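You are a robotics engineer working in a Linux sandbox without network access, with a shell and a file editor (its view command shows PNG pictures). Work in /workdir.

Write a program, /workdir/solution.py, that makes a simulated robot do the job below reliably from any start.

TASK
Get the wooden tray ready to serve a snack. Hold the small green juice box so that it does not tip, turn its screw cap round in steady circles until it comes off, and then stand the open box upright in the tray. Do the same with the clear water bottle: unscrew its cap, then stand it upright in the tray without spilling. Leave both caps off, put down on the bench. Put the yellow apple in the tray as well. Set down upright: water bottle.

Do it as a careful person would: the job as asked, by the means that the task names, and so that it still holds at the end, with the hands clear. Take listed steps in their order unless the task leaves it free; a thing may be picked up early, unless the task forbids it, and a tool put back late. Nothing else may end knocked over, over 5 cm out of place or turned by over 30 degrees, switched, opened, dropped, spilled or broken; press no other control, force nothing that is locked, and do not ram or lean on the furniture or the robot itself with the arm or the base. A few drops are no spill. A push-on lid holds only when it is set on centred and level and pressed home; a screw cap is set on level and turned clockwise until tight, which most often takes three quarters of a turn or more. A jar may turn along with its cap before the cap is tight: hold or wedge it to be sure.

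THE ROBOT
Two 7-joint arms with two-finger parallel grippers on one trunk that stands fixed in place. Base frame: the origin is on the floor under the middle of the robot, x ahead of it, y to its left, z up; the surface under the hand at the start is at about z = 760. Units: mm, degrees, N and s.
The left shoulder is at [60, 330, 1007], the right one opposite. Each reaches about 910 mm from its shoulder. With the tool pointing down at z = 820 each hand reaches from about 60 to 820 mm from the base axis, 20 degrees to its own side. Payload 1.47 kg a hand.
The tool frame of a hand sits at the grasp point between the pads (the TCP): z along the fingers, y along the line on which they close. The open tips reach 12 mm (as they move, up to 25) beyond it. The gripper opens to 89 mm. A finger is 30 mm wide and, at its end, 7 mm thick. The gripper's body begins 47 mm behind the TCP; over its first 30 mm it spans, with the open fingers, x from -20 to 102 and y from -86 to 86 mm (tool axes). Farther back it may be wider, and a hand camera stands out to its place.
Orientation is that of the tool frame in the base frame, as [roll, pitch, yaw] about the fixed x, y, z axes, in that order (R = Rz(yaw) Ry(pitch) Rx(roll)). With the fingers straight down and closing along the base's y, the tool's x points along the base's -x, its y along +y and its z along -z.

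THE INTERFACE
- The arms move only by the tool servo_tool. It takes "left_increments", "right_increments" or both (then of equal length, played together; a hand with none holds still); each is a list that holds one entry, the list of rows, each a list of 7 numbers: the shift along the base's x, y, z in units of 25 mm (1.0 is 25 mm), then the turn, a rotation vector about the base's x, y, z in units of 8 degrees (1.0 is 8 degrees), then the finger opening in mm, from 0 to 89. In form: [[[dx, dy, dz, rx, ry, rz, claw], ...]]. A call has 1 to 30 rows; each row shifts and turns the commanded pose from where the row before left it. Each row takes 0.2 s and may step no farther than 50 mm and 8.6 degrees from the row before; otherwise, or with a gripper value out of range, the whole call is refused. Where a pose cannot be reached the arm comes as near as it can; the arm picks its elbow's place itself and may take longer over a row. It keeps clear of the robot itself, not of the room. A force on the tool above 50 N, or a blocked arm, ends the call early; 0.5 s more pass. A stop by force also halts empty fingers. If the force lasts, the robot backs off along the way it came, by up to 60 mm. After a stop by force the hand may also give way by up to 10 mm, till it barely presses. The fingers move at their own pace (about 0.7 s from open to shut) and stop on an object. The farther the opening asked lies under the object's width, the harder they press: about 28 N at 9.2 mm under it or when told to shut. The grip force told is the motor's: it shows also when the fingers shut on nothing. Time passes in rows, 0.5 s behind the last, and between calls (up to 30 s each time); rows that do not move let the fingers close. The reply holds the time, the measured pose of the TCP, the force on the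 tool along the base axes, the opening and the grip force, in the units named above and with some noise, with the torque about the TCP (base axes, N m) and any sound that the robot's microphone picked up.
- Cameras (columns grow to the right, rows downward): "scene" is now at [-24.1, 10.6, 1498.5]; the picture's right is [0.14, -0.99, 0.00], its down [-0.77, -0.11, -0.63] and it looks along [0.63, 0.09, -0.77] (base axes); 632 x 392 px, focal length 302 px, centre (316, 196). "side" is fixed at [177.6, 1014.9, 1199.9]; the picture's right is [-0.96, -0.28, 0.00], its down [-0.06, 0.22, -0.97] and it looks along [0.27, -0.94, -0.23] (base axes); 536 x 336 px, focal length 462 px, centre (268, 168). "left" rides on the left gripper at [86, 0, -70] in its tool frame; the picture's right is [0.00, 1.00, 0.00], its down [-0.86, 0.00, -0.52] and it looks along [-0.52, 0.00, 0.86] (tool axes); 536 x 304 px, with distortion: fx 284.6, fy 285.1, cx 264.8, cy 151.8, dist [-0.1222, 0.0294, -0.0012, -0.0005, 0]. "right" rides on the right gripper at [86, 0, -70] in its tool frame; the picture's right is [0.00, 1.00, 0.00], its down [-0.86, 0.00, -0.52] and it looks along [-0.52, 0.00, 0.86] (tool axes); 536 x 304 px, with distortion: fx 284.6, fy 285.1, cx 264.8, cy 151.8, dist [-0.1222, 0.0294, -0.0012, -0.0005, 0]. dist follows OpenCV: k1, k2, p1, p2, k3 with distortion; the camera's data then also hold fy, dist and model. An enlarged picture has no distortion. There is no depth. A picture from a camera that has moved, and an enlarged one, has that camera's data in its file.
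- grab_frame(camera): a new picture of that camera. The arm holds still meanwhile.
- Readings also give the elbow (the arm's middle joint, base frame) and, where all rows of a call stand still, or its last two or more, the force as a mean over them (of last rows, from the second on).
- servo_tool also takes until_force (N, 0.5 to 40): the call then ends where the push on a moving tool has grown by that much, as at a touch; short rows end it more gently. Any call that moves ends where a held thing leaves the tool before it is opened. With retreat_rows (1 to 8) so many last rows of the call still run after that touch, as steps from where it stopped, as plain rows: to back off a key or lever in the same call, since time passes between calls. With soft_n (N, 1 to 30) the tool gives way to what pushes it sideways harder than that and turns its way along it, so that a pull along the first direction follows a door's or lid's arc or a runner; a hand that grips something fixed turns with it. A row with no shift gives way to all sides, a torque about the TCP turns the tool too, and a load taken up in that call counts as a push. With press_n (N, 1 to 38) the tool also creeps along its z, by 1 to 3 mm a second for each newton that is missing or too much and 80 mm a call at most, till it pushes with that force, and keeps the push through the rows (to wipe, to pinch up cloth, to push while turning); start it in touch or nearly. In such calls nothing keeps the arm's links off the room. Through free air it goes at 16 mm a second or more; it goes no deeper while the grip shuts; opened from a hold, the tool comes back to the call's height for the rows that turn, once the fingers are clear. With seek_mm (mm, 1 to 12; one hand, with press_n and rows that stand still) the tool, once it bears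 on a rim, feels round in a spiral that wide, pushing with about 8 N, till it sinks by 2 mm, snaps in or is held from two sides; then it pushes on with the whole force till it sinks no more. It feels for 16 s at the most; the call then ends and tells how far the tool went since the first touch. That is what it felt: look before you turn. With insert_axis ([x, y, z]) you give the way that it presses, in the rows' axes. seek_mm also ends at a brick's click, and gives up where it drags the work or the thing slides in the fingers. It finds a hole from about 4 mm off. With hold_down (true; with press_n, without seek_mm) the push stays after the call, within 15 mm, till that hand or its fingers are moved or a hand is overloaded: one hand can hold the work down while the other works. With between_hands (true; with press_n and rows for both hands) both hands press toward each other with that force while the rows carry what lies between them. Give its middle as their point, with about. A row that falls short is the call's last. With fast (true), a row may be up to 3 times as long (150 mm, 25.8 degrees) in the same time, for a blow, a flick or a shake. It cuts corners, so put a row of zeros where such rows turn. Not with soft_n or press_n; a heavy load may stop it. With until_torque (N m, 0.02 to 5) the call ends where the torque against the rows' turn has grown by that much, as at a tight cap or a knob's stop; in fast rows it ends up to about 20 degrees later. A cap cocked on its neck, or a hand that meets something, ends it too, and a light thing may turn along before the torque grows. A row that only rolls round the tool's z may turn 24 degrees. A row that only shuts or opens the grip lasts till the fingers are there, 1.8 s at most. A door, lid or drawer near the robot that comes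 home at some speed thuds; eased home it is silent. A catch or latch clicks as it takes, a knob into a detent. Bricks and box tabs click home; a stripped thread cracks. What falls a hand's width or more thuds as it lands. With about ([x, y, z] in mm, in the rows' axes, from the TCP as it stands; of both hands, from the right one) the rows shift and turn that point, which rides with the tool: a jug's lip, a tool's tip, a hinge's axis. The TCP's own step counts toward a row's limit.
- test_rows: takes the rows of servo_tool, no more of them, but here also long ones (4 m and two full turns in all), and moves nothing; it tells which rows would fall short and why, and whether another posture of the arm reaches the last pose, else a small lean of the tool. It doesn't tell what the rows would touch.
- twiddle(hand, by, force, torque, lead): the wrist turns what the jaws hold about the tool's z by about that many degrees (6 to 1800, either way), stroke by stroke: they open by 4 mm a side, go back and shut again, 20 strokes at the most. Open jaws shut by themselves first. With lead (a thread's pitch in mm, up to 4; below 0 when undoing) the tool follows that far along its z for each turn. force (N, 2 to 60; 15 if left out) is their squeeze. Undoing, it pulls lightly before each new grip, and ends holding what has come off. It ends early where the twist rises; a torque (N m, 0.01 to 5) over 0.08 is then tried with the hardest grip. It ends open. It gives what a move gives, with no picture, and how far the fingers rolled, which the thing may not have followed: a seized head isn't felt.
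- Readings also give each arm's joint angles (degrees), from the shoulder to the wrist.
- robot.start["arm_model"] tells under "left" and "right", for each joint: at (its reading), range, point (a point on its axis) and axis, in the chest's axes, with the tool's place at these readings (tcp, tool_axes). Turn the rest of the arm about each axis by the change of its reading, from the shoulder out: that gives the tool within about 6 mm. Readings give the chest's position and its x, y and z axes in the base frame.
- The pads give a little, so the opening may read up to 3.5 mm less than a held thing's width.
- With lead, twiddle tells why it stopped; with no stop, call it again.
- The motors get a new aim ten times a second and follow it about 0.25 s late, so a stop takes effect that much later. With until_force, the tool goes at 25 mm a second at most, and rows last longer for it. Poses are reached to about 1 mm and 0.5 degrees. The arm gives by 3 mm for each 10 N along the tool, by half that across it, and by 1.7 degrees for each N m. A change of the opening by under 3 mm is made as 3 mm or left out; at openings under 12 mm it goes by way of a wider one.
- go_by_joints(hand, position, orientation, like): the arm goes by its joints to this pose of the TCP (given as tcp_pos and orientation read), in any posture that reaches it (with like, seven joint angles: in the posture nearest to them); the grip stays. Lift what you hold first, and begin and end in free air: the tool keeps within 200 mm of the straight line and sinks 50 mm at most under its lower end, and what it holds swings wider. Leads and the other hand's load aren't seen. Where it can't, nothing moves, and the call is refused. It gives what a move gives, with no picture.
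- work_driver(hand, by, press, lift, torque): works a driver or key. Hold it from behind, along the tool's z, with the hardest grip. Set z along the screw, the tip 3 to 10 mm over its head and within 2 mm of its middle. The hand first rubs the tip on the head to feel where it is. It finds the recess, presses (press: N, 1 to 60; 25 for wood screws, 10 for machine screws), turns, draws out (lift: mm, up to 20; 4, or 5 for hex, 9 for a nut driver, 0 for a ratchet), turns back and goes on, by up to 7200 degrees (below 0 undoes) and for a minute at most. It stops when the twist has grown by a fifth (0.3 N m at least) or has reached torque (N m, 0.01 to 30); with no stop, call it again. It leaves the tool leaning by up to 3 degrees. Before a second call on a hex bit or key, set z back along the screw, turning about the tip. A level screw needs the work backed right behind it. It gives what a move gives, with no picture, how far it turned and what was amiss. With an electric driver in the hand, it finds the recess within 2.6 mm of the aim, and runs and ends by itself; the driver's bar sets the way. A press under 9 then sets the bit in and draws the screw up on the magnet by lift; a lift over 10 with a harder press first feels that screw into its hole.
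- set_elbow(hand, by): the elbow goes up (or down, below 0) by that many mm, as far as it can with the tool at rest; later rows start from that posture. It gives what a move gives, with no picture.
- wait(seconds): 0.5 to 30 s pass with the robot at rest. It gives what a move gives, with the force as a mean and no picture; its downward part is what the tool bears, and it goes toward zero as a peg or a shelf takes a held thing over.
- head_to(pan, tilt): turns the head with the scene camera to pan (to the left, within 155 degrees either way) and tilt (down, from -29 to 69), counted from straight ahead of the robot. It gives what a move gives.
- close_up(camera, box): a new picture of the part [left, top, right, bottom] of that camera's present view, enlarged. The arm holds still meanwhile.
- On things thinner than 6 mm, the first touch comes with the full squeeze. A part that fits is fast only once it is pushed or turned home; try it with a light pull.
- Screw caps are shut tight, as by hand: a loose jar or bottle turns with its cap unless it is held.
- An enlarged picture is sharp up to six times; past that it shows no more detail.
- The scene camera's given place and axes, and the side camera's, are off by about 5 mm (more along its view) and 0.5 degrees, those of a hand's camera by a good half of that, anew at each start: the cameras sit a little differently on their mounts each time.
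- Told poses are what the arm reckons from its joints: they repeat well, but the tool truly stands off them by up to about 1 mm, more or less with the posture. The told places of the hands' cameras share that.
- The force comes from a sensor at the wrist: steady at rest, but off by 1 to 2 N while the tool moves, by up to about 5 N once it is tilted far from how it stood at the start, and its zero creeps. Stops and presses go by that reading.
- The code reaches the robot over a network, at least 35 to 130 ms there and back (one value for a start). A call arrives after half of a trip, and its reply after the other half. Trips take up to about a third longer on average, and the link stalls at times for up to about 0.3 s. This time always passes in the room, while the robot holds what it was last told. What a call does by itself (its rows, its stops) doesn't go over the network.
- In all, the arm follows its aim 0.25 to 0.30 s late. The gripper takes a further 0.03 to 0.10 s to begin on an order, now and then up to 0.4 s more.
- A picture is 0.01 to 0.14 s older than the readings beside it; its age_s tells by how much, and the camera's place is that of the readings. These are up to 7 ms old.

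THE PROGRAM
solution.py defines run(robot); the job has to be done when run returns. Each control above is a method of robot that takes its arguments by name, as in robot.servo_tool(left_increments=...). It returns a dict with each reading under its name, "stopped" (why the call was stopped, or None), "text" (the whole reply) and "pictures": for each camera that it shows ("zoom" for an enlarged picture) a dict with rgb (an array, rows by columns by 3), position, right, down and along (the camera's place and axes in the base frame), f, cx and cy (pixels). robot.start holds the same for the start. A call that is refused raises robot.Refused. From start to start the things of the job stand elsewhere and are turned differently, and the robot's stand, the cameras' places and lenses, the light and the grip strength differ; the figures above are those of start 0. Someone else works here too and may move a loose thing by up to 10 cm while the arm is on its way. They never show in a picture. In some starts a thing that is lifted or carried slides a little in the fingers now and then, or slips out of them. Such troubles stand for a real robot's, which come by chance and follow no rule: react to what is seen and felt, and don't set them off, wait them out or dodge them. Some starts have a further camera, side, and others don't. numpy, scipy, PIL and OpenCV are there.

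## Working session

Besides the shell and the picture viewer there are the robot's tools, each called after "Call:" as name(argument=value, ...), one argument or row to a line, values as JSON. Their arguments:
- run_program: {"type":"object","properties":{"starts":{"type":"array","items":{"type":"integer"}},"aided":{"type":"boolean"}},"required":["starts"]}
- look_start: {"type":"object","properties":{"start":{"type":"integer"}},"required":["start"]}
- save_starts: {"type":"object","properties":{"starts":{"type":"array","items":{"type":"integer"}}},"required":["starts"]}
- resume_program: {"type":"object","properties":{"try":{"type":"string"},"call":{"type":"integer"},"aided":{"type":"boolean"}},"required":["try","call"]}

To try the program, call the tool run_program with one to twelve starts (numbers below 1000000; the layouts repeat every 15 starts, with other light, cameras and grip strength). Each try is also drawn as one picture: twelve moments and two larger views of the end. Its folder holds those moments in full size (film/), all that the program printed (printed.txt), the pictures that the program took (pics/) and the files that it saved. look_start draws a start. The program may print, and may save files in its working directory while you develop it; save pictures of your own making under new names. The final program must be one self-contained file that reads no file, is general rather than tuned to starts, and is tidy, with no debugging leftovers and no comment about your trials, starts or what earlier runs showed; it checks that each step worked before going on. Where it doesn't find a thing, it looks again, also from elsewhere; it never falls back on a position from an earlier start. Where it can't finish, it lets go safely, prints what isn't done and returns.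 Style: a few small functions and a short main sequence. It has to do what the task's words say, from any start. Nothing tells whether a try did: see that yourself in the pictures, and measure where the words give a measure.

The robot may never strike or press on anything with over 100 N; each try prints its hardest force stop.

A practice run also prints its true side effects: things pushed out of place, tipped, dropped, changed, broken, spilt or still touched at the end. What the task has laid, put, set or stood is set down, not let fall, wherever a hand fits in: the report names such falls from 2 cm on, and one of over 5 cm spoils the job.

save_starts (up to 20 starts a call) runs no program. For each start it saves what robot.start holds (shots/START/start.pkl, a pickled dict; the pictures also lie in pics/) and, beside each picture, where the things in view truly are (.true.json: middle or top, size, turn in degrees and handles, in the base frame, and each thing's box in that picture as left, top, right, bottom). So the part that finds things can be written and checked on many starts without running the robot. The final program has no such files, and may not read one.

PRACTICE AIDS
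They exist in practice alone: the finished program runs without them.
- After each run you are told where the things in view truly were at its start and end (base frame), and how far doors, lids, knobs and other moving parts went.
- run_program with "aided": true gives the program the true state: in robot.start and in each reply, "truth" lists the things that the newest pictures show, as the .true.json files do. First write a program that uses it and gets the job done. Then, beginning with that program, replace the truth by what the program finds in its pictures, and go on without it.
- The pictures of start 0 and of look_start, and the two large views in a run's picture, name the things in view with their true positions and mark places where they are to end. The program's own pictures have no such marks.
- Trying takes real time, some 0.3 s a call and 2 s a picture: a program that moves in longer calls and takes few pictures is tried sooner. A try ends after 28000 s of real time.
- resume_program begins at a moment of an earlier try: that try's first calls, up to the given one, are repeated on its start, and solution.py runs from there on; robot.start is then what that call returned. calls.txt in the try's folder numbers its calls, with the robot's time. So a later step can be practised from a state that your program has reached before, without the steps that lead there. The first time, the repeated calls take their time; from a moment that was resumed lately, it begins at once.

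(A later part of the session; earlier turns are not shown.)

```bash
cd /workdir && ls -la . src tools runs && wc -l src/*.py && cat src/a_geometry.py src/b_planning.py
```

```text
.:
total 72
drwxr-xr-x  9 agent agent  4096 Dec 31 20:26 .
drwxr-xr-x 22 root  root   4096 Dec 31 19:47 ..
drwxr-xr-x  2 agent agent  4096 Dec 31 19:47 pics
drwxr-xr-x  8 agent agent  4096 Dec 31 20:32 runs
drwxr-xr-x 17 agent agent  4096 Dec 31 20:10 shots
-rw-r--r--  1 agent agent 34840 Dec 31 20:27 solution.py
drwxr-xr-x  2 agent agent  4096 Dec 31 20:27 src
drwxr-xr-x  3 agent agent  4096 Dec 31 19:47 start0
drwxr-xr-x  2 agent agent  4096 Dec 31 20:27 tools
drwxr-xr-x  2 agent agent  4096 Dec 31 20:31 view

runs:
total 32
drwxr-xr-x 8 agent agent 4096 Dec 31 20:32 .
drwxr-xr-x 9 agent agent 4096 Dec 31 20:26 ..
drwxr-xr-x 4 agent agent 4096 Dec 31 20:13 002_start10
drwxr-xr-x 4 agent agent 4096 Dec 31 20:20 003_start5
drwxr-xr-x 4 agent agent 4096 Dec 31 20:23 004_start14
drwxr-xr-x 4 agent agent 4096 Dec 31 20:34 005_start14
drwxr-xr-x 4 agent agent 4096 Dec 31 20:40 005_start4
drwxr-xr-x 4 agent agent 4096 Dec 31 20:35 005_start5

src:
total 52
drwxr-xr-x 2 agent agent  4096 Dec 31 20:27 .
drwxr-xr-x 9 agent agent  4096 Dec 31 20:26 ..
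-rw-r--r-- 1 agent agent  7703 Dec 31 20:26 a_geometry.py
-rw-r--r-- 1 agent agent  6104 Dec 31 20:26 b_planning.py
-rw-r--r-- 1 agent agent   532 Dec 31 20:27 c_aided.py
-rw-r--r-- 1 agent agent  3949 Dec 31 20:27 d_robot.py
-rw-r--r-- 1 agent agent  1943 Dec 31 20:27 dev.py
-rw-r--r-- 1 agent agent 14609 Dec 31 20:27 e_job.py

tools:
total 76
drwxr-xr-x 2 agent agent 4096 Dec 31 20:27 .
drwxr-xr-x 9 agent agent 4096 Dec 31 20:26 ..
-rw-r--r-- 1 agent agent 5856 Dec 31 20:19 core.py
-rw-r--r-- 1 agent agent 2334 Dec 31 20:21 exp1.py
-rw-r--r-- 1 agent agent 6441 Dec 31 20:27 fake.py
-rw-r--r-- 1 agent agent 3472 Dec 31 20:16 kin.py
-rw-r--r-- 1 agent agent  580 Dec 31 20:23 mont.py
-rw-r--r-- 1 agent agent 1200 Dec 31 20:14 ortho.py
-rw-r--r-- 1 agent agent 7673 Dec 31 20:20 plan.py
-rw-r--r-- 1 agent agent  482 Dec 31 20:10 summ.py
-rw-r--r-- 1 agent agent 1463 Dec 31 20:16 t1.py
-rw-r--r-- 1 agent agent 1042 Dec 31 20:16 t2.py
-rw-r--r-- 1 agent agent  743 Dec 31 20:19 t3.py
-rw-r--r-- 1 agent agent 1094 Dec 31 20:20 t4.py
-rw-r--r-- 1 agent agent  764 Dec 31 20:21 t5.py
-rw-r--r-- 1 agent agent  710 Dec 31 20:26 t6.py
  183 src/a_geometry.py
  121 src/b_planning.py
   14 src/c_aided.py
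   86 src/d_robot.py
   38 src/dev.py
  313 src/e_job.py
  755 total
"""Uncap a juice box and a water bottle, and put them into a tray together with an apple.

Lengths are in mm and angles in degrees, in the robot's base frame; only joints are in radians.
"""
from dataclasses import dataclass, replace

import cv2
import numpy as np
from scipy.optimize import least_squares, minimize
from scipy.spatial.transform import Rotation

BENCH = 760.0
TRAY_FLOOR = BENCH + 12
TRAY_RIM = BENCH + 66
TRAY_HALF = np.array([200.0, 140.0])
FREE_AIR = BENCH + 295
UP = np.array([0.0, 0.0, 1.0])
RANDOM = np.random.default_rng(1)


class Failed(Exception):
    """A step did not work."""


@dataclass(eq=False)
class Thing:
    name: str
    radius: float
    height: float
    widths: tuple = ()
    cap: "Thing" = None
    foot: np.ndarray = None
    yaw: float = 0.0


# ---------------------------------------------------------------- poses

def direction(heading):
    return np.array([np.cos(np.radians(heading)), np.sin(np.radians(heading)), 0.0])


def bearing(vector):
    return np.degrees(np.arctan2(vector[1], vector[0]))


def wrapped(angle, period=360):
    return (angle + period / 2) % period - period / 2


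def tool_pose(point, heading, pitch):
    """The fingers point along heading, pitch degrees below level, with the camera side up."""
    c, s = np.cos(np.radians(pitch)), np.sin(np.radians(pitch))
    x, z = direction(heading) * s + UP * c, direction(heading) * c - UP * s
    pose = np.eye(4)
    pose[:3] = np.c_[x, np.cross(z, x), z, point]
    return pose


def heading_of(pose):
    return bearing(pose[:3, 1]) + 90


def moved(pose, back=0.0, up=0.0, by=0.0):
    out = pose.copy()
    out[:3, 3] += UP * up - pose[:3, 2] * back + by
    return out


def raised(pose, height):
    return moved(pose, up=max(0.0, height - pose[2, 3]))


def carried(pose, foot, new_foot, turn):
    """The tool's pose once it has taken a thing from foot to new_foot and turned it about the vertical."""
    spin, out = Rotation.from_euler("z", turn, degrees=True).as_matrix(), pose.copy()
    out[:3, :3], out[:3, 3] = spin @ pose[:3, :3], new_foot + spin @ (pose[:3, 3] - foot)
    return out


def difference(start, end):
    """The shift and the rotation vector from one pose to another."""
    turn = Rotation.from_matrix(end[..., :3, :3] @ np.swapaxes(start[..., :3, :3], -1, -2))
    return end[..., :3, 3] - start[..., :3, 3], turn.as_rotvec(degrees=True)


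def along_routes(routes):
    """Go through many routes of poses at once in small steps, giving one pose a route at each step."""
    for leg in range(1, routes.shape[1]):
        start = routes[:, leg - 1]
        shift, turn = difference(start, routes[:, leg])
        count = int(max(np.abs(shift).max() / 25, np.abs(turn).max() / 6)) + 1
        for part in np.arange(1, count + 1) / count:
            poses = start.copy()
            poses[:, :3, :3] = Rotation.from_rotvec(turn * part, degrees=True).as_matrix() @ start[:, :3, :3]
            poses[:, :3, 3] += shift * part
            yield poses


def placed(poses, points):
    """Points of the tool frame in the base frame."""
    return points @ np.swapaxes(poses[..., :3, :3], -1, -2) + poses[..., None, :3, 3]


# ---------------------------------------------------------------- the arms

def gripper_balls(opening):
    """Rows of x, y, z and radius: balls that cover the wrist, the gripper and its camera, in the tool frame."""
    half = opening / 2
    balls = [(0, 0, z, 42) for z in (-270, -235, -200, -165)] + [(60, 0, -105, 12)]
    for side in (-1, 1):
        balls += [(0, 20 * side, -125, 40), (0, 22 * side, -85, 36), (-45, 10 * side, -92, 16),
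                  (-45, 10 * side, -112, 16), (92, 12 * side, -79, 19), (0, (half + 3) * side, 5, 16),
                  (0, (half + 8) * side, -25, 16), (0, (half * 0.7 + 42) * side, -62, 15)]
    return np.array(balls, float)


class Arm:
    """The latest readings of one arm, and a model of it."""

    def __init__(self, start, name):
        model = start["arm_model"][name]
        self.name, self.side = name, 1 if name == "left" else -1
        self.load = None
        self.read(start)
        self.asked = self.opening
        self.model_joints, self.model_pose = np.radians(model["at"]), self.pose
        self.low, self.high = np.radians(model["range"]).T
        point = self.points = np.array(model["point"]) + start["chest position"]
        axis = self.axes = np.array(model["axis"]) / np.linalg.norm(model["axis"], axis=1)[:, None]
        self.skew = np.array([np.cross(np.eye(3), a) for a in axis])
        forearm = axis[4] * np.sign(axis[4] @ (point[4] - point[3]))
        balls = [(1, point[1] + (point[2] - point[1]) * t, 65) for t in (0.45, 0.75, 1)]
        balls += [(2, point[3] + axis[3] * t, 60) for t in (-45, 45)]
        balls += [(3, point[4] - forearm * t, 55) for t in (330, 280, 230, 180, 130)]
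        balls += [(4, point[4] - forearm * 70 - axis[5] * 50, 45), (4, point[4] - axis[5] * 55, 50),
                  (5, point[4] + axis[5] * 15, 48)]
        self.ball_links, self.ball_points, self.ball_radii = (np.array(column) for column in zip(*balls))

    def read(self, reply):
        self.pose = np.eye(4)
        self.pose[:3, :3] = Rotation.from_euler("xyz", reply[self.name + "_orientation"], degrees=True).as_matrix()
        self.pose[:3, 3] = reply[self.name + "_tcp_pos"]
        self.joints = np.radians(reply[self.name + "_joint angles"])
        self.opening, self.squeeze = reply[self.name + "_opening"], reply[self.name + "_gripper_force"]
        self.force = np.array(reply.get(self.name + "_mean force", reply[self.name + "_force"]))

    def links(self, joints):
        """How each link is displaced from where the model has it."""
        angle = (joints - self.model_joints)[..., None, None]
        turn = np.eye(3) + np.sin(angle) * self.skew + (1 - np.cos(angle)) * (self.skew @ self.skew)
        out = np.zeros(joints.shape + (4, 4))
        out[..., :3, :3], out[..., 3, 3] = turn, 1
        out[..., :3, 3] = self.points - (turn @ self.points[..., None])[..., 0]
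        for j in range(1, 7):
            out[..., j, :, :] = out[..., j - 1, :, :] @ out[..., j, :, :]
        return out

    def forward(self, joints):
        return self.links(joints)[..., 6, :, :] @ self.model_pose

    def balls(self, joints, opening):
        """Centres and radii of balls that cover the arm and then the gripper."""
        links, gripper = self.links(joints), gripper_balls(opening)
        arm = placed(links[..., self.ball_links, :, :], self.ball_points[:, None])[..., 0, :]
        hand = placed(links[..., 6, :, :] @ self.model_pose, gripper[:, :3])
        return np.concatenate([arm, hand], -2), np.r_[self.ball_radii, gripper[:, 3]]

    def solve(self, joints, goals, rounds):
        """Take each posture to its goal pose by the least joint motion; also gives the misses in mm."""
        for _ in range(rounds):
            links = self.links(joints)
            tool = links[:, 6] @ self.model_pose
            axes = (links[..., :3, :3] @ self.axes[..., None])[..., 0]
            levers = tool[:, None, :3, 3] - placed(links, self.points[:, None])[..., 0, :]
            rates = np.concatenate([np.cross(axes, levers) / 300, axes], -1)
            shift, turn = difference(tool, goals)
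            error = np.c_[shift / 300, np.radians(turn)]
            damped = np.swapaxes(rates, 1, 2) @ rates + 1e-3 * np.eye(6)
            change = (rates @ np.linalg.solve(damped, error[..., None]))[..., 0]
            change *= np.minimum(1, 0.4 / (np.abs(change).max(1, keepdims=True) + 1e-9))
            joints = np.clip(joints + change, self.low, self.high)
        return joints, np.linalg.norm(error, axis=1) * 300


# ---------------------------------------------------------------- planning

def post_gap(points, foot, radius, height):
    """The distance of points from an upright cylinder."""
    out = np.linalg.norm(points[..., :2] - foot[:2], axis=-1) - radius
    over = points[..., 2] - foot[2] - height
    return np.hypot(np.maximum(out, 0), np.maximum(over, 0)) + np.minimum(np.maximum(out, over), 0)


def tray_depth(points, tray):
    """How far points lie inside the tray's outline."""
    lengthwise = direction(tray.yaw)
    local = (points - tray.foot) @ np.c_[lengthwise, np.cross(UP, lengthwise)]
    return (TRAY_HALF - np.abs(local)).min(-1)


def room_gap(points, things):
    """The distance of points from the things, and from the cluttered sides and far right of the bench."""
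    x, y, z = np.moveaxis(points, -1, 0)
    gaps = [np.max([560 - np.abs(y), z - BENCH - 240, 190 - x], 0), np.maximum(640 - x, y + 170)]
    for thing in things:
        if thing.name == "tray":
            beside = np.maximum(np.abs(tray_depth(points, thing) - 8) - 8, 0)
            gaps.append(np.hypot(beside, np.maximum(z - TRAY_RIM, 0)))
        else:
            gaps.append(post_gap(points, thing.foot, thing.radius, thing.height))
    return np.min(gaps, 0)


@dataclass
class Plan:
    arm: Arm
    route: np.ndarray
    index: int
    first: np.ndarray
    last: np.ndarray
    score: float


class Planner:
    """Finds postures and routes for one arm among the things and beside the other arm."""

    def __init__(self, arm, things, other_balls, opening, load=None):
        self.arm, self.things, self.other_balls, self.opening, self.load = arm, things, other_balls, opening, load

    def room(self, joints):
        """The least room that each posture has; under zero it will not do."""
        arm, (theirs, their_radii) = self.arm, self.other_balls
        centres, radii = arm.balls(joints, self.opening)
        gripper = np.arange(len(radii)) >= len(arm.ball_radii) + 4
        outer = centres[..., 10:, :]
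        things = np.minimum(room_gap(centres, self.things), centres[..., 2] - BENCH + 40 * gripper) - radii
        mast = post_gap(centres, np.array([-50.0, 0, 0]), 50, 1600) - radii
        column = post_gap(outer, arm.points[0], 65, 60) - radii[10:]
        upper_arm = distances(outer, centres[..., :3, :]) - radii[10:, None] - 60
        other = distances(centres, theirs) - radii[:, None] - their_radii + 45 * np.outer(gripper, gripper)
        limits = np.degrees(np.minimum(joints - arm.low, arm.high - joints))
        return np.min([things.min(-1) - 8, mast.min(-1), column.min(-1), upper_arm.min((-1, -2)),
                       other.min((-1, -2)) - 20, 2 * (limits.min(-1) - 6)], 0)

    def passable(self, routes):
        """The indices of the routes on which the gripper and its load touch nothing."""
        balls = gripper_balls(self.opening)
        if self.load is not None:
            balls = np.r_[balls, self.load]
        gaps = [(room_gap(placed(poses, balls[:, :3]), self.things) - balls[:, 3]).min(1)
                for poses in along_routes(routes)] or [np.full(len(routes), np.inf)]
        return np.flatnonzero(np.min(gaps, 0) > 8)

    def play(self, routes, index, first, costs):
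        """The plans, best first, that result from starting the indexed routes in the given postures."""
        joints, room = first, self.room(first)
        used, column = np.unique(index, return_inverse=True)
        for poses in along_routes(routes[used]):
            keep = room > 0
            index, column, first, joints, room = index[keep], column[keep], first[keep], joints[keep], room[keep]
            if not keep.any():
                return []
            after, miss = self.arm.solve(joints, poses[column], 3)
            haste = np.degrees(np.abs(after - joints).max(1))
            joints, room = after, np.min([room, self.room(after), 5 * (15 - haste), 100 * (1 - miss)], 0)
        score = np.minimum(room, 35) - np.array(costs)[index] - np.abs(first - self.arm.joints).sum(1)
        return [Plan(self.arm, routes[index[i]], index[i], first[i], joints[i], score[i])
                for i in np.argsort(-score) if room[i] > 0]

    def from_posture(self, joints, routes, costs):
        routes = np.array(routes)
        index = self.passable(routes)
        return self.play(routes, index, np.tile(joints, (len(index), 1)), costs) if len(index) else []

    def from_any_posture(self, routes, costs, tries=3000):
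        arm, routes = self.arm, np.array(routes)
        index = self.passable(routes)
        if not len(index):
            return []
        each = int(np.clip(tries / len(index), 12, 200))
        index = np.repeat(index, each)
        first = RANDOM.uniform(arm.low, arm.high, (len(index), 7)) * [0.6, 0.6, 0.6, 1, 1, 1, 1]
        first[::each] = arm.joints
        first, miss = arm.solve(first, routes[index, 0], 25)
        good = (miss < 0.5) & (np.abs(first[:, [0, 2]]).max(1) < 2.0)
        return self.play(routes, index[good], first[good], costs) if good.any() else []

    def detour(self, goal):
        """A posture by way of which the joints reach the goal posture through free air, or None."""
        arm, spread = self.arm, np.linspace(0, 0.9, 300)
        via = np.clip((arm.joints + goal) / 2 + spread[:, None] * RANDOM.normal(size=(300, 7)), arm.low, arm.high)
        part = np.linspace(0, 1, 13)[1:, None, None]
        paths = np.concatenate([arm.joints + (via - arm.joints) * part, via + (goal - via) * part])
        centres, radii = arm.balls(paths, self.opening)
        lowest = (centres[..., 2] - radii)[..., 10:].min((0, -1))
        room, ends = self.room(paths).min(0), min(self.room(np.array([arm.joints, goal])).min(), 40)
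        best = np.argmax(np.minimum(room, ends) + np.minimum(lowest - BENCH - 240, 0) / 4 - 20 * spread)
        return via[best] if room[best] > min(ends - 5, 0) else None


def distances(these, those):
    squares = (these ** 2).sum(-1)[..., None] + (those ** 2).sum(-1)[..., None, :]
    return np.sqrt(np.maximum(squares - 2 * these @ np.swapaxes(those, -1, -2), 0))
```

```bash
cd /workdir && cat src/dev.py src/c_aided.py src/d_robot.py
```

```text
# ---------------------------------------------------------------- development only
import pickle, time
np.set_printoptions(precision=1, suppress=True, linewidth=250)
LOG = {"truth": {}, "tag": "", "n": 0}

def note_truth(reply):
    t = reply.get("truth")
    if t is None:
        return
    t = t["things"] if isinstance(t, dict) else t
    for x in t:
        n = x["name"]
        if n == "lid":
            n = "juice cap" if max(x["size"]) < 30 else "bottle cap"
        if n not in ("juice box", "water bottle", "apple", "tray", "juice cap", "bottle cap"):
            continue
        new = (np.array(x.get("centre", x.get("top"))), x["yaw"], x.get("tilt", 0))
        old = LOG["truth"].get(n)
        if old is not None and (np.linalg.norm(old[0] - new[0]) > 1.5 or abs(old[2] - new[2]) > 1):
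            print("        TRUE", n, old[0], "->", *new)
        LOG["truth"][n] = new

def trace(robot, control, arguments, reply):
    hand = arguments.get("hand") or ("left" if "left_increments" in arguments else "right")
    a = robot.arms[hand == "right"]
    extra = [k + ": " + str(v) for k, v in reply.items() if not k.startswith(("left_", "right_", "chest", "pictures", "truth", "text", "stopped")) and "joints allow" not in k and k != "t"]
    print("   ", reply["t"], control, hand, a.pose[:3, 3], "h%.0f" % wrapped(heading_of(a.pose)), "F", a.force, "w", a.opening, a.squeeze, np.degrees(a.joints).round(), reply["stopped"] or "", *extra)
    note_truth(reply)

def keep(robot, camera, reply):
    note_truth(reply)
    LOG["n"] += 1
    if "truth" in reply:
        pickle.dump(dict(camera=camera, tag=LOG["tag"], picture=reply["pictures"][camera], truth=dict(LOG["truth"]),
                         joints=[a.joints for a in robot.arms], openings=[a.opening for a in robot.arms], model=robot.controls.start["arm_model"],
                         poses=[a.pose for a in robot.arms]), open("look_%03d.pkl" % LOG["n"], "wb"))


def see(robot, thing, cameras, tag=""):
    """Truth stands in for vision."""
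    LOG["tag"] = thing.name + ":" + tag
    for camera in cameras:
        robot.picture(camera)
    if thing.name not in LOG["truth"]:
        return None
    centre, yaw, tilt = LOG["truth"][thing.name]
    if tilt > 15:
        raise Failed(thing.name + " lies")
    foot = centre - UP * {"juice box": 59, "water bottle": 106.5, "apple": 33, "tray": 12, "juice cap": 5.5, "bottle cap": 6.5}[thing.name]
    return replace(thing, foot=foot, yaw=yaw)


# ---------------------------------------------------------------- moving

class Robot:
    """The robot's controls, its two arms, and what it knows of the things."""

    def __init__(self, controls):
        self.controls = controls
        self.arms = [Arm(controls.start, name) for name in ("left", "right")]
        self.things = []

    def other(self, arm):
        return self.arms[arm is self.arms[0]]

    def call(self, control, **arguments):
        try:
            reply = getattr(self.controls, control)(**arguments)
        except self.controls.Refused as refusal:
            raise Failed(f"{control} was refused: {refusal}")
        for arm in self.arms:
            arm.read(reply)
        trace(self, control, arguments, reply)
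        return reply

    def picture(self, camera):
        reply = self.controls.grab_frame(camera=camera)
        keep(self, camera, reply)
        return reply["pictures"][camera]

    def planner(self, arm, opening, ignore=None, load=None, other_joints=None):
        other = self.other(arm)
        other_balls = other.balls(other.joints if other_joints is None else other_joints, other.opening)
        return Planner(arm, [thing for thing in self.things if thing is not ignore], other_balls, opening, load)

    def swing(self, plans):
        """Take an empty hand to the start of the best plan that it can get to, and give that plan."""
        for plan in plans[:8]:
            arm = plan.arm
            via = self.planner(arm, arm.opening).detour(plan.first)
            if via is None:
                continue
            straight = np.allclose(via, (arm.joints + plan.first) / 2)
            for goal in [via, plan.first][straight:]:
                count = int(np.degrees(np.abs(goal - arm.joints).max()) / 70) + 1
                for joints in np.linspace(arm.joints, goal, count + 1)[1:]:
                    pose = arm.forward(joints)
                    angles = Rotation.from_matrix(pose[:3, :3]).as_euler("xyz", degrees=True)
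                    stopped = self.call("go_by_joints", hand=arm.name, position=pose[:3, 3].tolist(),
                                        orientation=angles.tolist(), like=np.degrees(joints).tolist())["stopped"]
                    if stopped:
                        raise Failed(f"the {arm.name} arm was stopped: {stopped}")
            return plan
        raise Failed("no arm finds a free way")

    def move(self, arm, poses, speed=120, **options):
        """Go straight from pose to pose at this speed in mm/s; gives the reason if it was stopped."""
        rows, at = [], arm.pose
        for pose in poses:
            shift, turn = difference(at, pose)
            count = int(max(np.linalg.norm(shift) / (0.2 * speed), np.linalg.norm(turn) / 5)) + 1
            rows += [np.r_[shift / 25 / count, turn / 8 / count, arm.asked].tolist()] * count
            at = pose
        for first in range(0, len(rows), 30):
            reply = self.call("servo_tool", **{arm.name + "_increments": [rows[first:first + 30]]}, **options)
            if reply["stopped"]:
                return reply["stopped"]
        return None

    def fingers(self, arm, opening):
        arm.asked = float(np.clip(opening, 0, 89))
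        self.call("servo_tool", **{arm.name + "_increments": [[[0, 0, 0, 0, 0, 0, arm.asked]] * 3]})

    def rise(self, arm):
        self.move(arm, [raised(arm.pose, FREE_AIR)])

    def hover(self, arm, poses):
        """Put an empty hand into one of these poses in free air, the first if it can."""
        plans = self.planner(arm, 89).from_any_posture([[pose] for pose in poses], 4 * np.arange(len(poses)), 600)
        self.swing(plans)

    def park(self, arm):
        """Hold a hand high at its own side, with its camera on the bench."""
        pose = tool_pose([340, 460 * arm.side, BENCH + 470], -50 * arm.side, 30)
        if np.linalg.norm(arm.pose[:3, 3] - pose[:3, 3]) > 10:
            self.hover(arm, [pose])
```

```bash
cd /workdir && cat src/e_job.py
```

```text
# ---------------------------------------------------------------- handling things

GRIPS = {"juice box": dict(height=92, pitches=(90, 70, 50), squeeze=4),
         "water bottle": dict(height=112, pitches=(8,), squeeze=6),
         "apple": dict(height=35, pitches=(90, 70, 50), squeeze=5)}
HOLD_HEIGHT = {"juice box": 58, "water bottle": 112}
CAP_FOOT = {"juice box": 110, "water bottle": 203}


def look_from_above(robot, arm, point, distance):
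    headings = bearing(point - arm.points[0]) + np.array([0, 30, -30, 60, -60])
    poses = [tool_pose(point + UP * distance, heading, 59) for heading in headings]
    robot.hover(arm, [raised(moved(pose, by=-pose[:3, :3] @ [86, 0, -70]), FREE_AIR) for pose in poses])


def locate(robot, thing):
    """Look at a thing from straight above with the nearer hand."""
    arm = robot.arms[bool(thing.foot[1] < 0)]
    robot.park(robot.other(arm))
    look_from_above(robot, arm, thing.foot, 420)
    seen = see(robot, thing, [arm.name], "above")
    thing.foot, thing.yaw = seen.foot, seen.yaw
    robot.park(arm)


def width_across(thing, heading):
    return thing.widths[int(abs(wrapped(heading - thing.yaw, 180)) > 45) % len(thing.widths)]


def headings_for(thing):
    return thing.yaw + np.arange(0, 360, 90) if len(thing.widths) > 1 else np.arange(0, 360, 15)


def opening_for(thing):
    return min(max(thing.widths) + 24, 89)


def approach_route(foot, height, heading, pitch):
    grip = tool_pose(foot + UP * height, heading, pitch)
    near = moved(grip, back=65)
    return [raised(near, FREE_AIR), near, grip]


def load_balls(thing, pose):
    """Balls that cover a thing, in the frame of the tool that holds it."""
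    heights = np.linspace(0.6 * thing.radius, max(thing.height - thing.radius, 0.6 * thing.radius), 5)
    centres = (thing.foot + heights[:, None] * UP - pose[:3, 3]) @ pose[:3, :3]
    return np.c_[centres, np.full(5, thing.radius)]


def plan_carry(robot, arm, joints, pose, thing, places):
    """Plans to take a held thing to one of the places, each (foot, turns, cost), and to leave it there."""
    routes, costs, feet = [], [], []
    for foot, turns, cost in places:
        for turn in turns:
            end = carried(pose, thing.foot, foot, turn)
            for level, toll in ((BENCH + 20, 0), (TRAY_RIM + 25, 5), (BENCH + 150, 25), (BENCH + 245, 50)):
                if level > foot[2] + 15:
                    away = moved(end, back=50)
                    routes.append([pose, moved(pose, up=level - thing.foot[2]), moved(end, up=level - foot[2]),
                                   end, away, raised(away, FREE_AIR)])
                    costs.append(cost + toll + abs(turn) / 10)
                    feet.append(foot)
    if not routes:
        return []
    routes = np.array(routes)
    index = robot.planner(arm, opening_for(thing), thing, load_balls(thing, pose)).passable(routes[:, 1:4])
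    index = index[np.argsort(np.array(costs)[index])][:400]
    if not len(index):
        return []
    return robot.planner(arm, opening_for(thing), thing).from_posture(joints, routes[index], np.array(costs)[index])


def plan_pick(robot, thing, places):
    """Plans to grip a thing such that it can then be carried to one of the places."""
    grip, picks, good = GRIPS[thing.name], [], []
    routes = [approach_route(thing.foot, grip["height"], heading, pitch)
              for heading in headings_for(thing) for pitch in grip["pitches"]]
    for arm in robot.arms:
        plans = robot.planner(arm, opening_for(thing), thing).from_any_posture(routes, np.zeros(len(routes)))
        picks += list({plan.index: plan for plan in plans[::-1]}.values())
    for pick in sorted(picks, key=lambda plan: -plan.score)[:30]:
        carries = plan_carry(robot, pick.arm, pick.last, pick.route[-1], thing, places)
        if carries:
            good.append(replace(pick, score=pick.score + carries[0].score))
        if len(good) == 6:
            break
    return sorted(good, key=lambda plan: -plan.score)


def take(robot, thing, plans):
    """Close a hand on a thing; gives that arm, or None if the thing was not where it had been seen."""
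    plan = robot.swing(plans)
    arm, (entry, near, grip) = plan.arm, plan.route
    robot.fingers(arm, opening_for(thing))
    print("take", thing.name, arm.name, round(plan.score), "pitch", np.degrees(np.arcsin(-grip[2, 2])).round())
    for pose, tag in ((entry, "entry"), (moved(near, up=90), "over"), (near, "near"), (moved(grip, back=30), "close"), (grip, "grip")):
        robot.move(arm, [pose], 60)
        seen = see(robot, thing, [arm.name], tag)
        if np.linalg.norm(seen.foot - thing.foot) > 10:
            print("MOVED at", tag)
            thing.foot, thing.yaw = seen.foot, seen.yaw
            robot.move(arm, [near, entry][tag in ("entry", "over"):])
            robot.park(arm)
            return None
    width = width_across(thing, heading_of(grip))
    robot.fingers(arm, width - GRIPS[thing.name]["squeeze"])
    see(robot, thing, [arm.name], "gripped")
    return arm


def carry(robot, arm, thing, places):
    """Take the held thing to one of the places and set it down; False if there is no way or it slips out."""
    plans = plan_carry(robot, arm, arm.joints, arm.pose, thing, places)
    if not plans:
        print("no carry")
        return False
    start, lifted, over, end, away, clear = plans[0].route
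    print("carry", thing.name, round(plans[0].score), end[:3, 3], np.degrees(plans[0].last).round())
    foot = placed(end, ((thing.foot - start[:3, 3]) @ start[:3, :3])[None])[0]
    stopped = robot.move(arm, [lifted], 60)
    see(robot, thing, [arm.name, robot.other(arm).name, "scene"], "lifted")
    stopped = stopped or robot.move(arm, [over], 100)
    see(robot, thing, [arm.name, robot.other(arm).name, "scene"], "overplace")
    if not stopped:
        robot.move(arm, [moved(end, up=12)], 25, until_force=6) or robot.move(arm, [moved(end, up=-6)], 8, until_force=4)
        see(robot, thing, [arm.name], "down")
    robot.fingers(arm, opening_for(thing))
    robot.move(arm, [moved(arm.pose, back=50)], 50)
    seen = see(robot, thing, [arm.name], "released")
    robot.rise(arm)
    seen = see(robot, thing, [arm.name], "risen")
    thing.foot, thing.yaw = seen.foot, seen.yaw
    robot.park(arm)
    if stopped:
        print("SLIP", stopped)
    return not stopped


def transport(robot, thing, places):
    for _ in range(5):
        locate(robot, thing)
        t = time.time()
        plans = plan_pick(robot, thing, places())
        print("plan_pick", time.time() - t, [(p.arm.name, round(p.score)) for p in plans])
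        if not plans:
            raise Failed(f"no hand can move the {thing.name}")
        arm = take(robot, thing, plans)
        if arm and carry(robot, arm, thing, places()):
            return
    raise Failed(f"the {thing.name} could not be moved")


def bench_spots(robot, room, ignore=None):
    spots = np.array([[x, y, BENCH] for x in (385, 420, 455) for y in range(-440, 441, 40)], float)
    gaps = room_gap(spots + 10 * UP, [thing for thing in robot.things if thing is not ignore])
    return spots[gaps > room], gaps[gaps > room]


def tray_places(robot, thing, tray):
    seen = see(robot, tray, ["left", "right", "scene"], "check")
    tray.foot, tray.yaw = seen.foot, seen.yaw
    lengthwise = direction(tray.yaw)
    reach = TRAY_HALF - 16 - 25 - thing.radius
    spots = np.array([tray.foot * [1, 1, 0] + UP * TRAY_FLOOR + a * lengthwise + b * np.cross(UP, lengthwise)
                      for a in np.linspace(-reach[0], reach[0], 7) for b in np.linspace(-reach[1], reach[1], 5)])
    corner = spots[np.argmin(np.linalg.norm(spots - robot.arms[1].points[0], axis=1))]
    costs = np.maximum(150 - np.linalg.norm(spots - corner, axis=1), 0) / 4 * (thing.name != "apple")
    if thing.name == "juice box":
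        costs += np.linalg.norm(spots - tray.foot - [40, 0, 0], axis=1) / 10
    return [(spot, np.arange(-120, 121, 20), cost) for spot, cost in zip(spots, costs)]


def cap_routes(foot, height, heading):
    routes = []
    for start in (heading - 90, heading + 90):
        sweep = [tool_pose(foot + UP * (height + 26), start + turn, 90) for turn in (0, 90, 180)]
        routes.append([raised(moved(sweep[0], up=80), FREE_AIR), *sweep])
    return routes


def plan_hold(robot, thing, stands):
    """Plans to hold a thing from the side at one of the stands, each (foot, heading, cost)."""
    routes = [approach_route(foot, HOLD_HEIGHT[thing.name], heading, 8) for foot, heading, _ in stands]
    holds, good = [], []
    for arm in robot.arms:
        plans = robot.planner(arm, opening_for(thing), thing).from_any_posture(routes, [s[2] for s in stands])
        holds += list({plan.index: plan for plan in plans[::-1]}.values())
    for hold in sorted(holds, key=lambda plan: -plan.score)[:30]:
        foot, heading, _ = stands[hold.index]
        turner = robot.planner(robot.other(hold.arm), 48, thing, other_joints=hold.last)
        turns = turner.from_any_posture(cap_routes(foot, CAP_FOOT[thing.name], heading), [0, 0], 200)
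        if turns:
            good.append(replace(hold, score=hold.score + turns[0].score / 2))
        if len(good) == 5:
            break
    return sorted(good, key=lambda plan: -plan.score)


def hold(robot, thing):
    """Grip a container from the side, first moving it into the open if it is hemmed in."""
    for attempt in range(5):
        locate(robot, thing)
        t = time.time()
        plans = plan_hold(robot, thing, [(thing.foot, heading, 0) for heading in headings_for(thing)])
        print("plan_hold", time.time() - t, [(p.arm.name, round(p.score)) for p in plans])
        if plans and (plans[0].score > 15 or attempt):
            arm = take(robot, thing, plans)
            if arm:
                return arm
            continue
        spots, _ = bench_spots(robot, 90, thing)
        stands = [(spot, heading, np.linalg.norm(spot - thing.foot) / 30)
                  for spot in spots for heading in (-105, -15, 15, 105)]
        better = plan_hold(robot, thing, stands)
        print("plan_hold elsewhere", time.time() - t, [(p.arm.name, round(p.score), stands[p.index][:2]) for p in better])
        places = lambda: [(stands[p.index][0], wrapped(stands[p.index][1] - headings_for(thing)), -p.score) for p in better]
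        transport(robot, thing, places)
    raise Failed(f"the {thing.name} could not be held")


def unscrew(robot, holder, thing):
    arm, cap = robot.other(holder), thing.cap
    seen = see(robot, cap, [holder.name], "held")
    cap.foot = seen.foot
    routes = cap_routes(cap.foot, 0, heading_of(holder.pose))
    plan = robot.swing(robot.planner(arm, 48, thing).from_any_posture(routes, [0, 0], 400))
    print("cap plan", round(plan.score), np.degrees(plan.last).round())
    robot.fingers(arm, 2 * cap.radius + 20)
    for pose, tag in ((moved(plan.route[3], up=60), "b"), (moved(plan.route[1], up=60), "a")):
        if tag == "b":
            robot.move(arm, [moved(p, up=60) for p in plan.route[1:3]])
        else:
            robot.move(arm, [moved(plan.route[2], up=60)])
        robot.move(arm, [pose])
        see(robot, cap, [arm.name], "over" + tag)
    robot.move(arm, [plan.route[1]], 25, until_force=8)
    see(robot, cap, [arm.name, holder.name], "around")
    robot.fingers(arm, 2 * cap.radius - 7)
    for _ in range(3):
        reply = robot.call("twiddle", hand=arm.name, by=-720, lead=-3, force=25, torque=1.5)
        if "come off" in str(reply["stopped"]):
            break
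    else:
        raise Failed("cap")
    robot.move(arm, [moved(arm.pose, up=40)], 25, until_force=8)
    cap.foot = arm.pose[:3, 3] - 26 * UP
    see(robot, cap, [arm.name, holder.name], "off")
    spots, gaps = bench_spots(robot, 60)
    routes, costs = [], []
    for spot, gap in zip(spots, gaps):
        for turn in (0, -45, -90, -135):
            end = carried(arm.pose, cap.foot, spot, turn)
            level = max(arm.pose[2, 3], FREE_AIR - 30)
            routes.append([arm.pose, raised(arm.pose, level), raised(end, level), end])
            costs.append(np.linalg.norm(spot - cap.foot) / 30 - min(gap, 120) / 6)
    plans = robot.planner(arm, 48).from_posture(arm.joints, np.array(routes), costs)
    if not plans:
        raise Failed("no place for the cap")
    route = plans[0].route
    print("cap to", route[3][:3, 3], round(plans[0].score))
    stopped = robot.move(arm, [route[1], route[2], moved(route[3], up=30)])
    see(robot, cap, [arm.name], "capover")
    if not stopped:
        robot.move(arm, [moved(route[3], up=8)], 25, until_force=6) or robot.move(arm, [moved(route[3], up=-6)], 8, until_force=4)
    robot.fingers(arm, 2 * cap.radius + 20)
    robot.move(arm, [moved(arm.pose, up=90)])
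    cap.foot = see(robot, cap, [arm.name], "capdown").foot
    robot.things.append(cap)
    robot.rise(arm)
    robot.park(arm)


def let_go(robot, arm, thing):
    robot.fingers(arm, opening_for(thing))
    robot.move(arm, [moved(arm.pose, back=65)], 50)
    robot.rise(arm)
    robot.park(arm)


def run(controls):
    robot = Robot(controls)
    note_truth(controls.start)
    box = Thing("juice box", 31, 121, (38, 48), Thing("juice cap", 13.5, 11, (27,)))
    bottle = Thing("water bottle", 32, 216, (64,), Thing("bottle cap", 16, 13, (32,)))
    apple, tray = Thing("apple", 38, 66, (75,)), Thing("tray", 244, 66)
    try:
        for arm in robot.arms:
            robot.park(arm)
        for thing in (box, bottle, apple, tray):
            seen = see(robot, thing, ["left", "right", "scene"] * (thing is tray), "parked")
            thing.foot, thing.yaw = seen.foot, seen.yaw
            robot.things.append(thing)
        look_from_above(robot, robot.arms[0], tray.foot * [0.85, 1, 1], 560)
        see(robot, tray, ["left"], "above")
        robot.park(robot.arms[0])
        for thing in (box, bottle):
            holder = hold(robot, thing)
            unscrew(robot, holder, thing)
            places = tray_places(robot, thing, tray)
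            if plan_carry(robot, holder, holder.joints, holder.pose, thing, places):
                if carry(robot, holder, thing, places):
                    continue
            else:
                let_go(robot, holder, thing)
            transport(robot, thing, lambda: tray_places(robot, thing, tray))
        transport(robot, apple, lambda: tray_places(robot, apple, tray))
        look_from_above(robot, robot.arms[0], tray.foot * [0.85, 1, 1], 560)
        see(robot, tray, ["left"], "final")
        robot.park(robot.arms[0])
    except Failed as problem:
        print("FAILED", problem)
```

```bash
cd /workdir && cat tools/fake.py tools/ortho.py tools/mont.py
```

```text
"""Kinematic stand-in for the robot, to test planning offline."""
import sys,pickle,json,time,io,contextlib,importlib.util
import numpy as np
from scipy.spatial.transform import Rotation
def load(path='solution.py'):
    spec=importlib.util.spec_from_file_location('sol',path); S=importlib.util.module_from_spec(spec); sys.modules['sol']=S; spec.loader.exec_module(S); return S
H={'juice box':59,'water bottle':106.5,'apple':33,'juice cap':5.5,'bottle cap':6.5}
def layout(s):
    if s<15:
        T={x['name']:x for x in json.load(open(f'shots/{s}/pics/000_scene.true.json'))['things']}
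        return {n:[np.array(T[n].get('centre',T[n].get('top')),float),T[n]['yaw']] for n in('juice box','water bottle','apple','tray')}
    r=np.random.default_rng(s)
    while True:
        L={'juice box':[np.array([r.uniform(280,520),r.uniform(-260,300),819]),r.uniform(-180,180)],
           'water bottle':[np.array([r.uniform(270,500),r.uniform(-60,450),866.5]),0.],
           'apple':[np.array([r.uniform(275,490),r.uniform(-390,-60),793]),0.],
           'tray':[np.array([r.uniform(600,870),r.uniform(-30,230),772]),r.uniform(-180,180)]}
        P=np.array([L[n][0] for n in('juice box','water bottle','apple')])
        d=np.linalg.norm(P[:,None,:2]-P[:,:2],axis=-1)+1e3*np.eye(3)
        a=np.radians(L['tray'][1]); loc=(P-L['tray'][0])[:,:2]@np.array([[np.cos(a),-np.sin(a)],[np.sin(a),np.cos(a)]])
        if d.min()>98 and (np.abs(loc)-[200,140]).max(1).min()>45 and (L['tray'][0][0]>720 or r.random()<0.3): return L
class Fake:
    class Refused(Exception): pass
    def __init__(s,S,start):
        s.S=S; s.start=pickle.load(open(f'shots/{start%15}/start.pkl','rb')); s.t=0; s.calls=0
        s.arms={n:S.Arm(s.start,n) for n in('left','right')}
        s.obj=layout(start); s.held={'left':None,'right':None}; s.w={'left':88.8,'right':88.8}; s.f={'left':0,'right':0}
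        s.on={'juice cap':'juice box','bottle cap':'water bottle'}; s.sync(); s.start['truth']=s.truth(); s.short=0
    def sync(s):
        for c,b in s.on.items(): s.obj[c]=[s.obj[b][0]+[0,0,56.5 if c=='juice cap' else 103],s.obj[b][1]]
    def truth(s):
        return [dict(name='lid' if 'cap' in n else n,size=[27 if n=='juice cap' else 32],centre=list(v[0]),yaw=v[1],tilt=0) for n,v in s.obj.items()]
    def reply(s,stopped=None):
        s.calls+=1
        r={'t':round(s.t,1),'stopped':stopped,'text':''}
        for n,a in s.arms.items():
            T=a.forward(a.joints); h=s.held[n]
            wt={'juice box':2.1,'water bottle':5.3,'apple':1.8}.get(h,0)*(h is not None and s.obj[h][0][2]-H[h]>774)
            r.update({n+'_tcp_pos':list(T[:3,3]),n+'_orientation':list(Rotation.from_matrix(T[:3,:3]).as_euler('xyz',degrees=True)),n+'_joint angles':list(np.degrees(a.joints)),n+'_opening':s.w[n],n+'_gripper_force':s.f[n],n+'_force':[0,0,-wt],n+'_torque':[0,0,0]})
        return r
    def setq(s,n,q):
        a=s.arms[n]; A=a.forward(a.joints); B=a.forward(q); a.joints=q; h=s.held[n]
        if h and h not in s.on:
            D=B@np.linalg.inv(A); s.obj[h]=[D[:3,:3]@s.obj[h][0]+D[:3,3],s.obj[h][1]+np.degrees(np.arctan2(D[1,0],D[0,0]))]; s.sync()
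    def floor(s,h):
        tr=s.S.Thing('tray',0,0,foot=s.obj['tray'][0],yaw=s.obj['tray'][1]) if not hasattr(s.S,'Kind') else s.S.Thing(s.S.TRAY,s.obj['tray'][0],s.obj['tray'][1])
        return 772 if s.S.tray_depth(s.obj[h][0],tr)>0 else 760
    def fingers(s,n,w):
        p=s.arms[n].forward(s.arms[n].joints)
        W=0;name=None
        for o,(c,yaw) in s.obj.items():
            if o=='tray': continue
            dz=p[2,3]-c[2]
            if np.linalg.norm(p[:2,3]-c[:2])<14 and (12<dz<28 if 'cap' in o else -20<dz<45):
                name=o; W={'apple':75,'water bottle':64,'juice cap':27,'bottle cap':32}.get(o) or (48 if abs(s.S.wrapped(s.S.heading_of(p)-yaw,180))>45 else 38)
        if w<W: s.held[n]=name; s.w[n]=W-1; s.f[n]=min(28,3*(W-w))
        else:
            h=s.held[n]
            if h and h not in s.on: s.obj[h][0][2]=s.floor(h)+H[h]; s.sync()
            s.held[n]=None; s.w[n]=w; s.f[n]=0
    def servo_tool(s,left_increments=None,right_increments=None,until_force=None,**k):
        n='left' if left_increments else 'right'; rows=np.array((left_increments or right_increments)[0]); a=s.arms[n]
        assert len(rows)<=30 and np.linalg.norm(rows[:,:3],axis=1).max()<=2 and np.linalg.norm(rows[:,3:6],axis=1).max()<=1.075
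        T=a.forward(a.joints)
        for r in rows:
            T=T.copy(); T[:3,3]+=r[:3]*25; T[:3,:3]=Rotation.from_rotvec(r[3:6]*8,degrees=True).as_matrix()@T[:3,:3]
            q,miss=a.solve(a.joints[None],T[None],6); s.setq(n,q[0]); s.t+=max(0.2,np.linalg.norm(r[:3]) if until_force else 0)
            if miss[0]>2: s.short+=1
            if not np.any(r[:6]): s.fingers(n,r[6])
            h=s.held[n]
            if until_force and h and h not in s.on and r[2]<0 and s.obj[h][0][2]-H[h]<s.floor(h): s.t+=.5; return s.reply('touch')
        s.t+=0.6; return s.reply()
    def go_by_joints(s,hand,position,orientation,like):
        s.setq(hand,np.radians(like)); s.t+=2; return s.reply()
    def twiddle(s,hand,**k):
        a=s.arms[hand]; T=a.forward(a.joints)
        for i in range(30):
            T=T.copy(); T[:3,:3]=Rotation.from_euler('z',6,degrees=True).as_matrix()@T[:3,:3]; a.joints=a.solve(a.joints[None],T[None],4)[0][0]
        s.fingers(hand,0); s.on.pop(s.held[hand]); s.t+=25; return s.reply('it has come off its thread and is still held')
    def wait(s,seconds): s.t+=seconds; return s.reply()
    def grab_frame(s,camera): return {'pictures':{camera:None},'truth':s.truth()}
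def one(start,verbose=False):
    S=load(); S.keep=lambda r,c,reply:S.note_truth(reply)
    f=Fake(S,start); out=io.StringIO(); t=time.time()
    try:
        with contextlib.redirect_stdout(out): S.run(f)
    except Exception as e:
        import traceback; out.write('FAILED '+traceback.format_exc())
    txt=out.getvalue(); open(f'view/fake_{start}.txt','w').write(txt)
    fail=[l for l in txt.splitlines() if 'FAILED' in l or 'not done' in l.lower()]
    takes=[' '.join(l.split()[1:]) for l in txt.splitlines() if l.startswith('take')]
    return f"{start} cpu {time.time()-t:.0f} t {f.t:.0f} calls {f.calls} short {f.short} {fail or 'ok'} {takes}"
if __name__=='__main__':
    from multiprocessing import Pool
    with Pool(2,maxtasksperchild=1) as p:
        for l in p.imap(one,[int(a) for a in sys.argv[1:]]): print(l,flush=True)
import pickle,numpy as np,cv2
def project(c,P):
    d=P-c['position']; z=d@c['along']; x=d@c['right']/z; y=d@c['down']/z
    ok=z>1
    if 'dist' in c and c['dist'] is not None:
        k1,k2,p1,p2,k3=c['dist']; r2=x*x+y*y; g=1+k1*r2+k2*r2**2+k3*r2**3
        x,y=x*g+2*p1*x*y+p2*(r2+2*x*x), y*g+p1*(r2+2*y*y)+2*p2*x*y
    return np.where(ok,c['cx']+c['f']*x,-1), np.where(ok,c['cy']+c.get('fy',c['f'])*y,-1)
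def ortho(c,z=760,res=3,xr=(100,1300),yr=(-900,900)):
    X,Y=np.meshgrid(np.arange(xr[1],xr[0],-res),np.arange(yr[1],yr[0],-res),indexing='ij')
    u,v=project(c,np.stack([X,Y,np.full(X.shape,z)],-1).astype(float))
    return cv2.remap(c['rgb'],u.astype('f4'),v.astype('f4'),cv2.INTER_LINEAR)
if __name__=='__main__':
    ims=[]
    for s in (0,1,5,8,9,10,12,13,7):
        st=pickle.load(open(f'shots/{s}/start.pkl','rb'))
        im=ortho(st['pictures']['scene'])
        for x in range(200,1300,200):
            for y in range(-800,900,200):
                cv2.circle(im,((900-y)//3,(1300-x)//3),2,(255,0,0),-1)
        cv2.putText(im,str(s),(5,20),0,0.7,(255,255,0),2)
        ims.append(im)
    cv2.imwrite('view/o.png',np.vstack([np.hstack(ims[i:i+3]) for i in (0,3,6)])[:,:,::-1])
import sys,cv2,numpy as np
out,cols,scale=sys.argv[1],int(sys.argv[2]),float(sys.argv[3]); fs=sys.argv[4:]
ims=[cv2.resize(cv2.imread(f),None,fx=scale,fy=scale,interpolation=cv2.INTER_CUBIC if scale>1 else cv2.INTER_AREA) for f in fs]
h=max(i.shape[0] for i in ims); w=max(i.shape[1] for i in ims)
W=np.zeros((h*((len(ims)-1)//cols+1),w*cols,3),np.uint8)
for k,(i,f) in enumerate(zip(ims,fs)):
    cv2.putText(i,'/'.join(f.split('/')[-3:]).replace('/pics','')[:-4],(4,14),0,0.45,(0,0,255),1)
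    W[k//cols*h:k//cols*h+i.shape[0],k%cols*w:k%cols*w+i.shape[1]]=i
cv2.imwrite(out,W)
```

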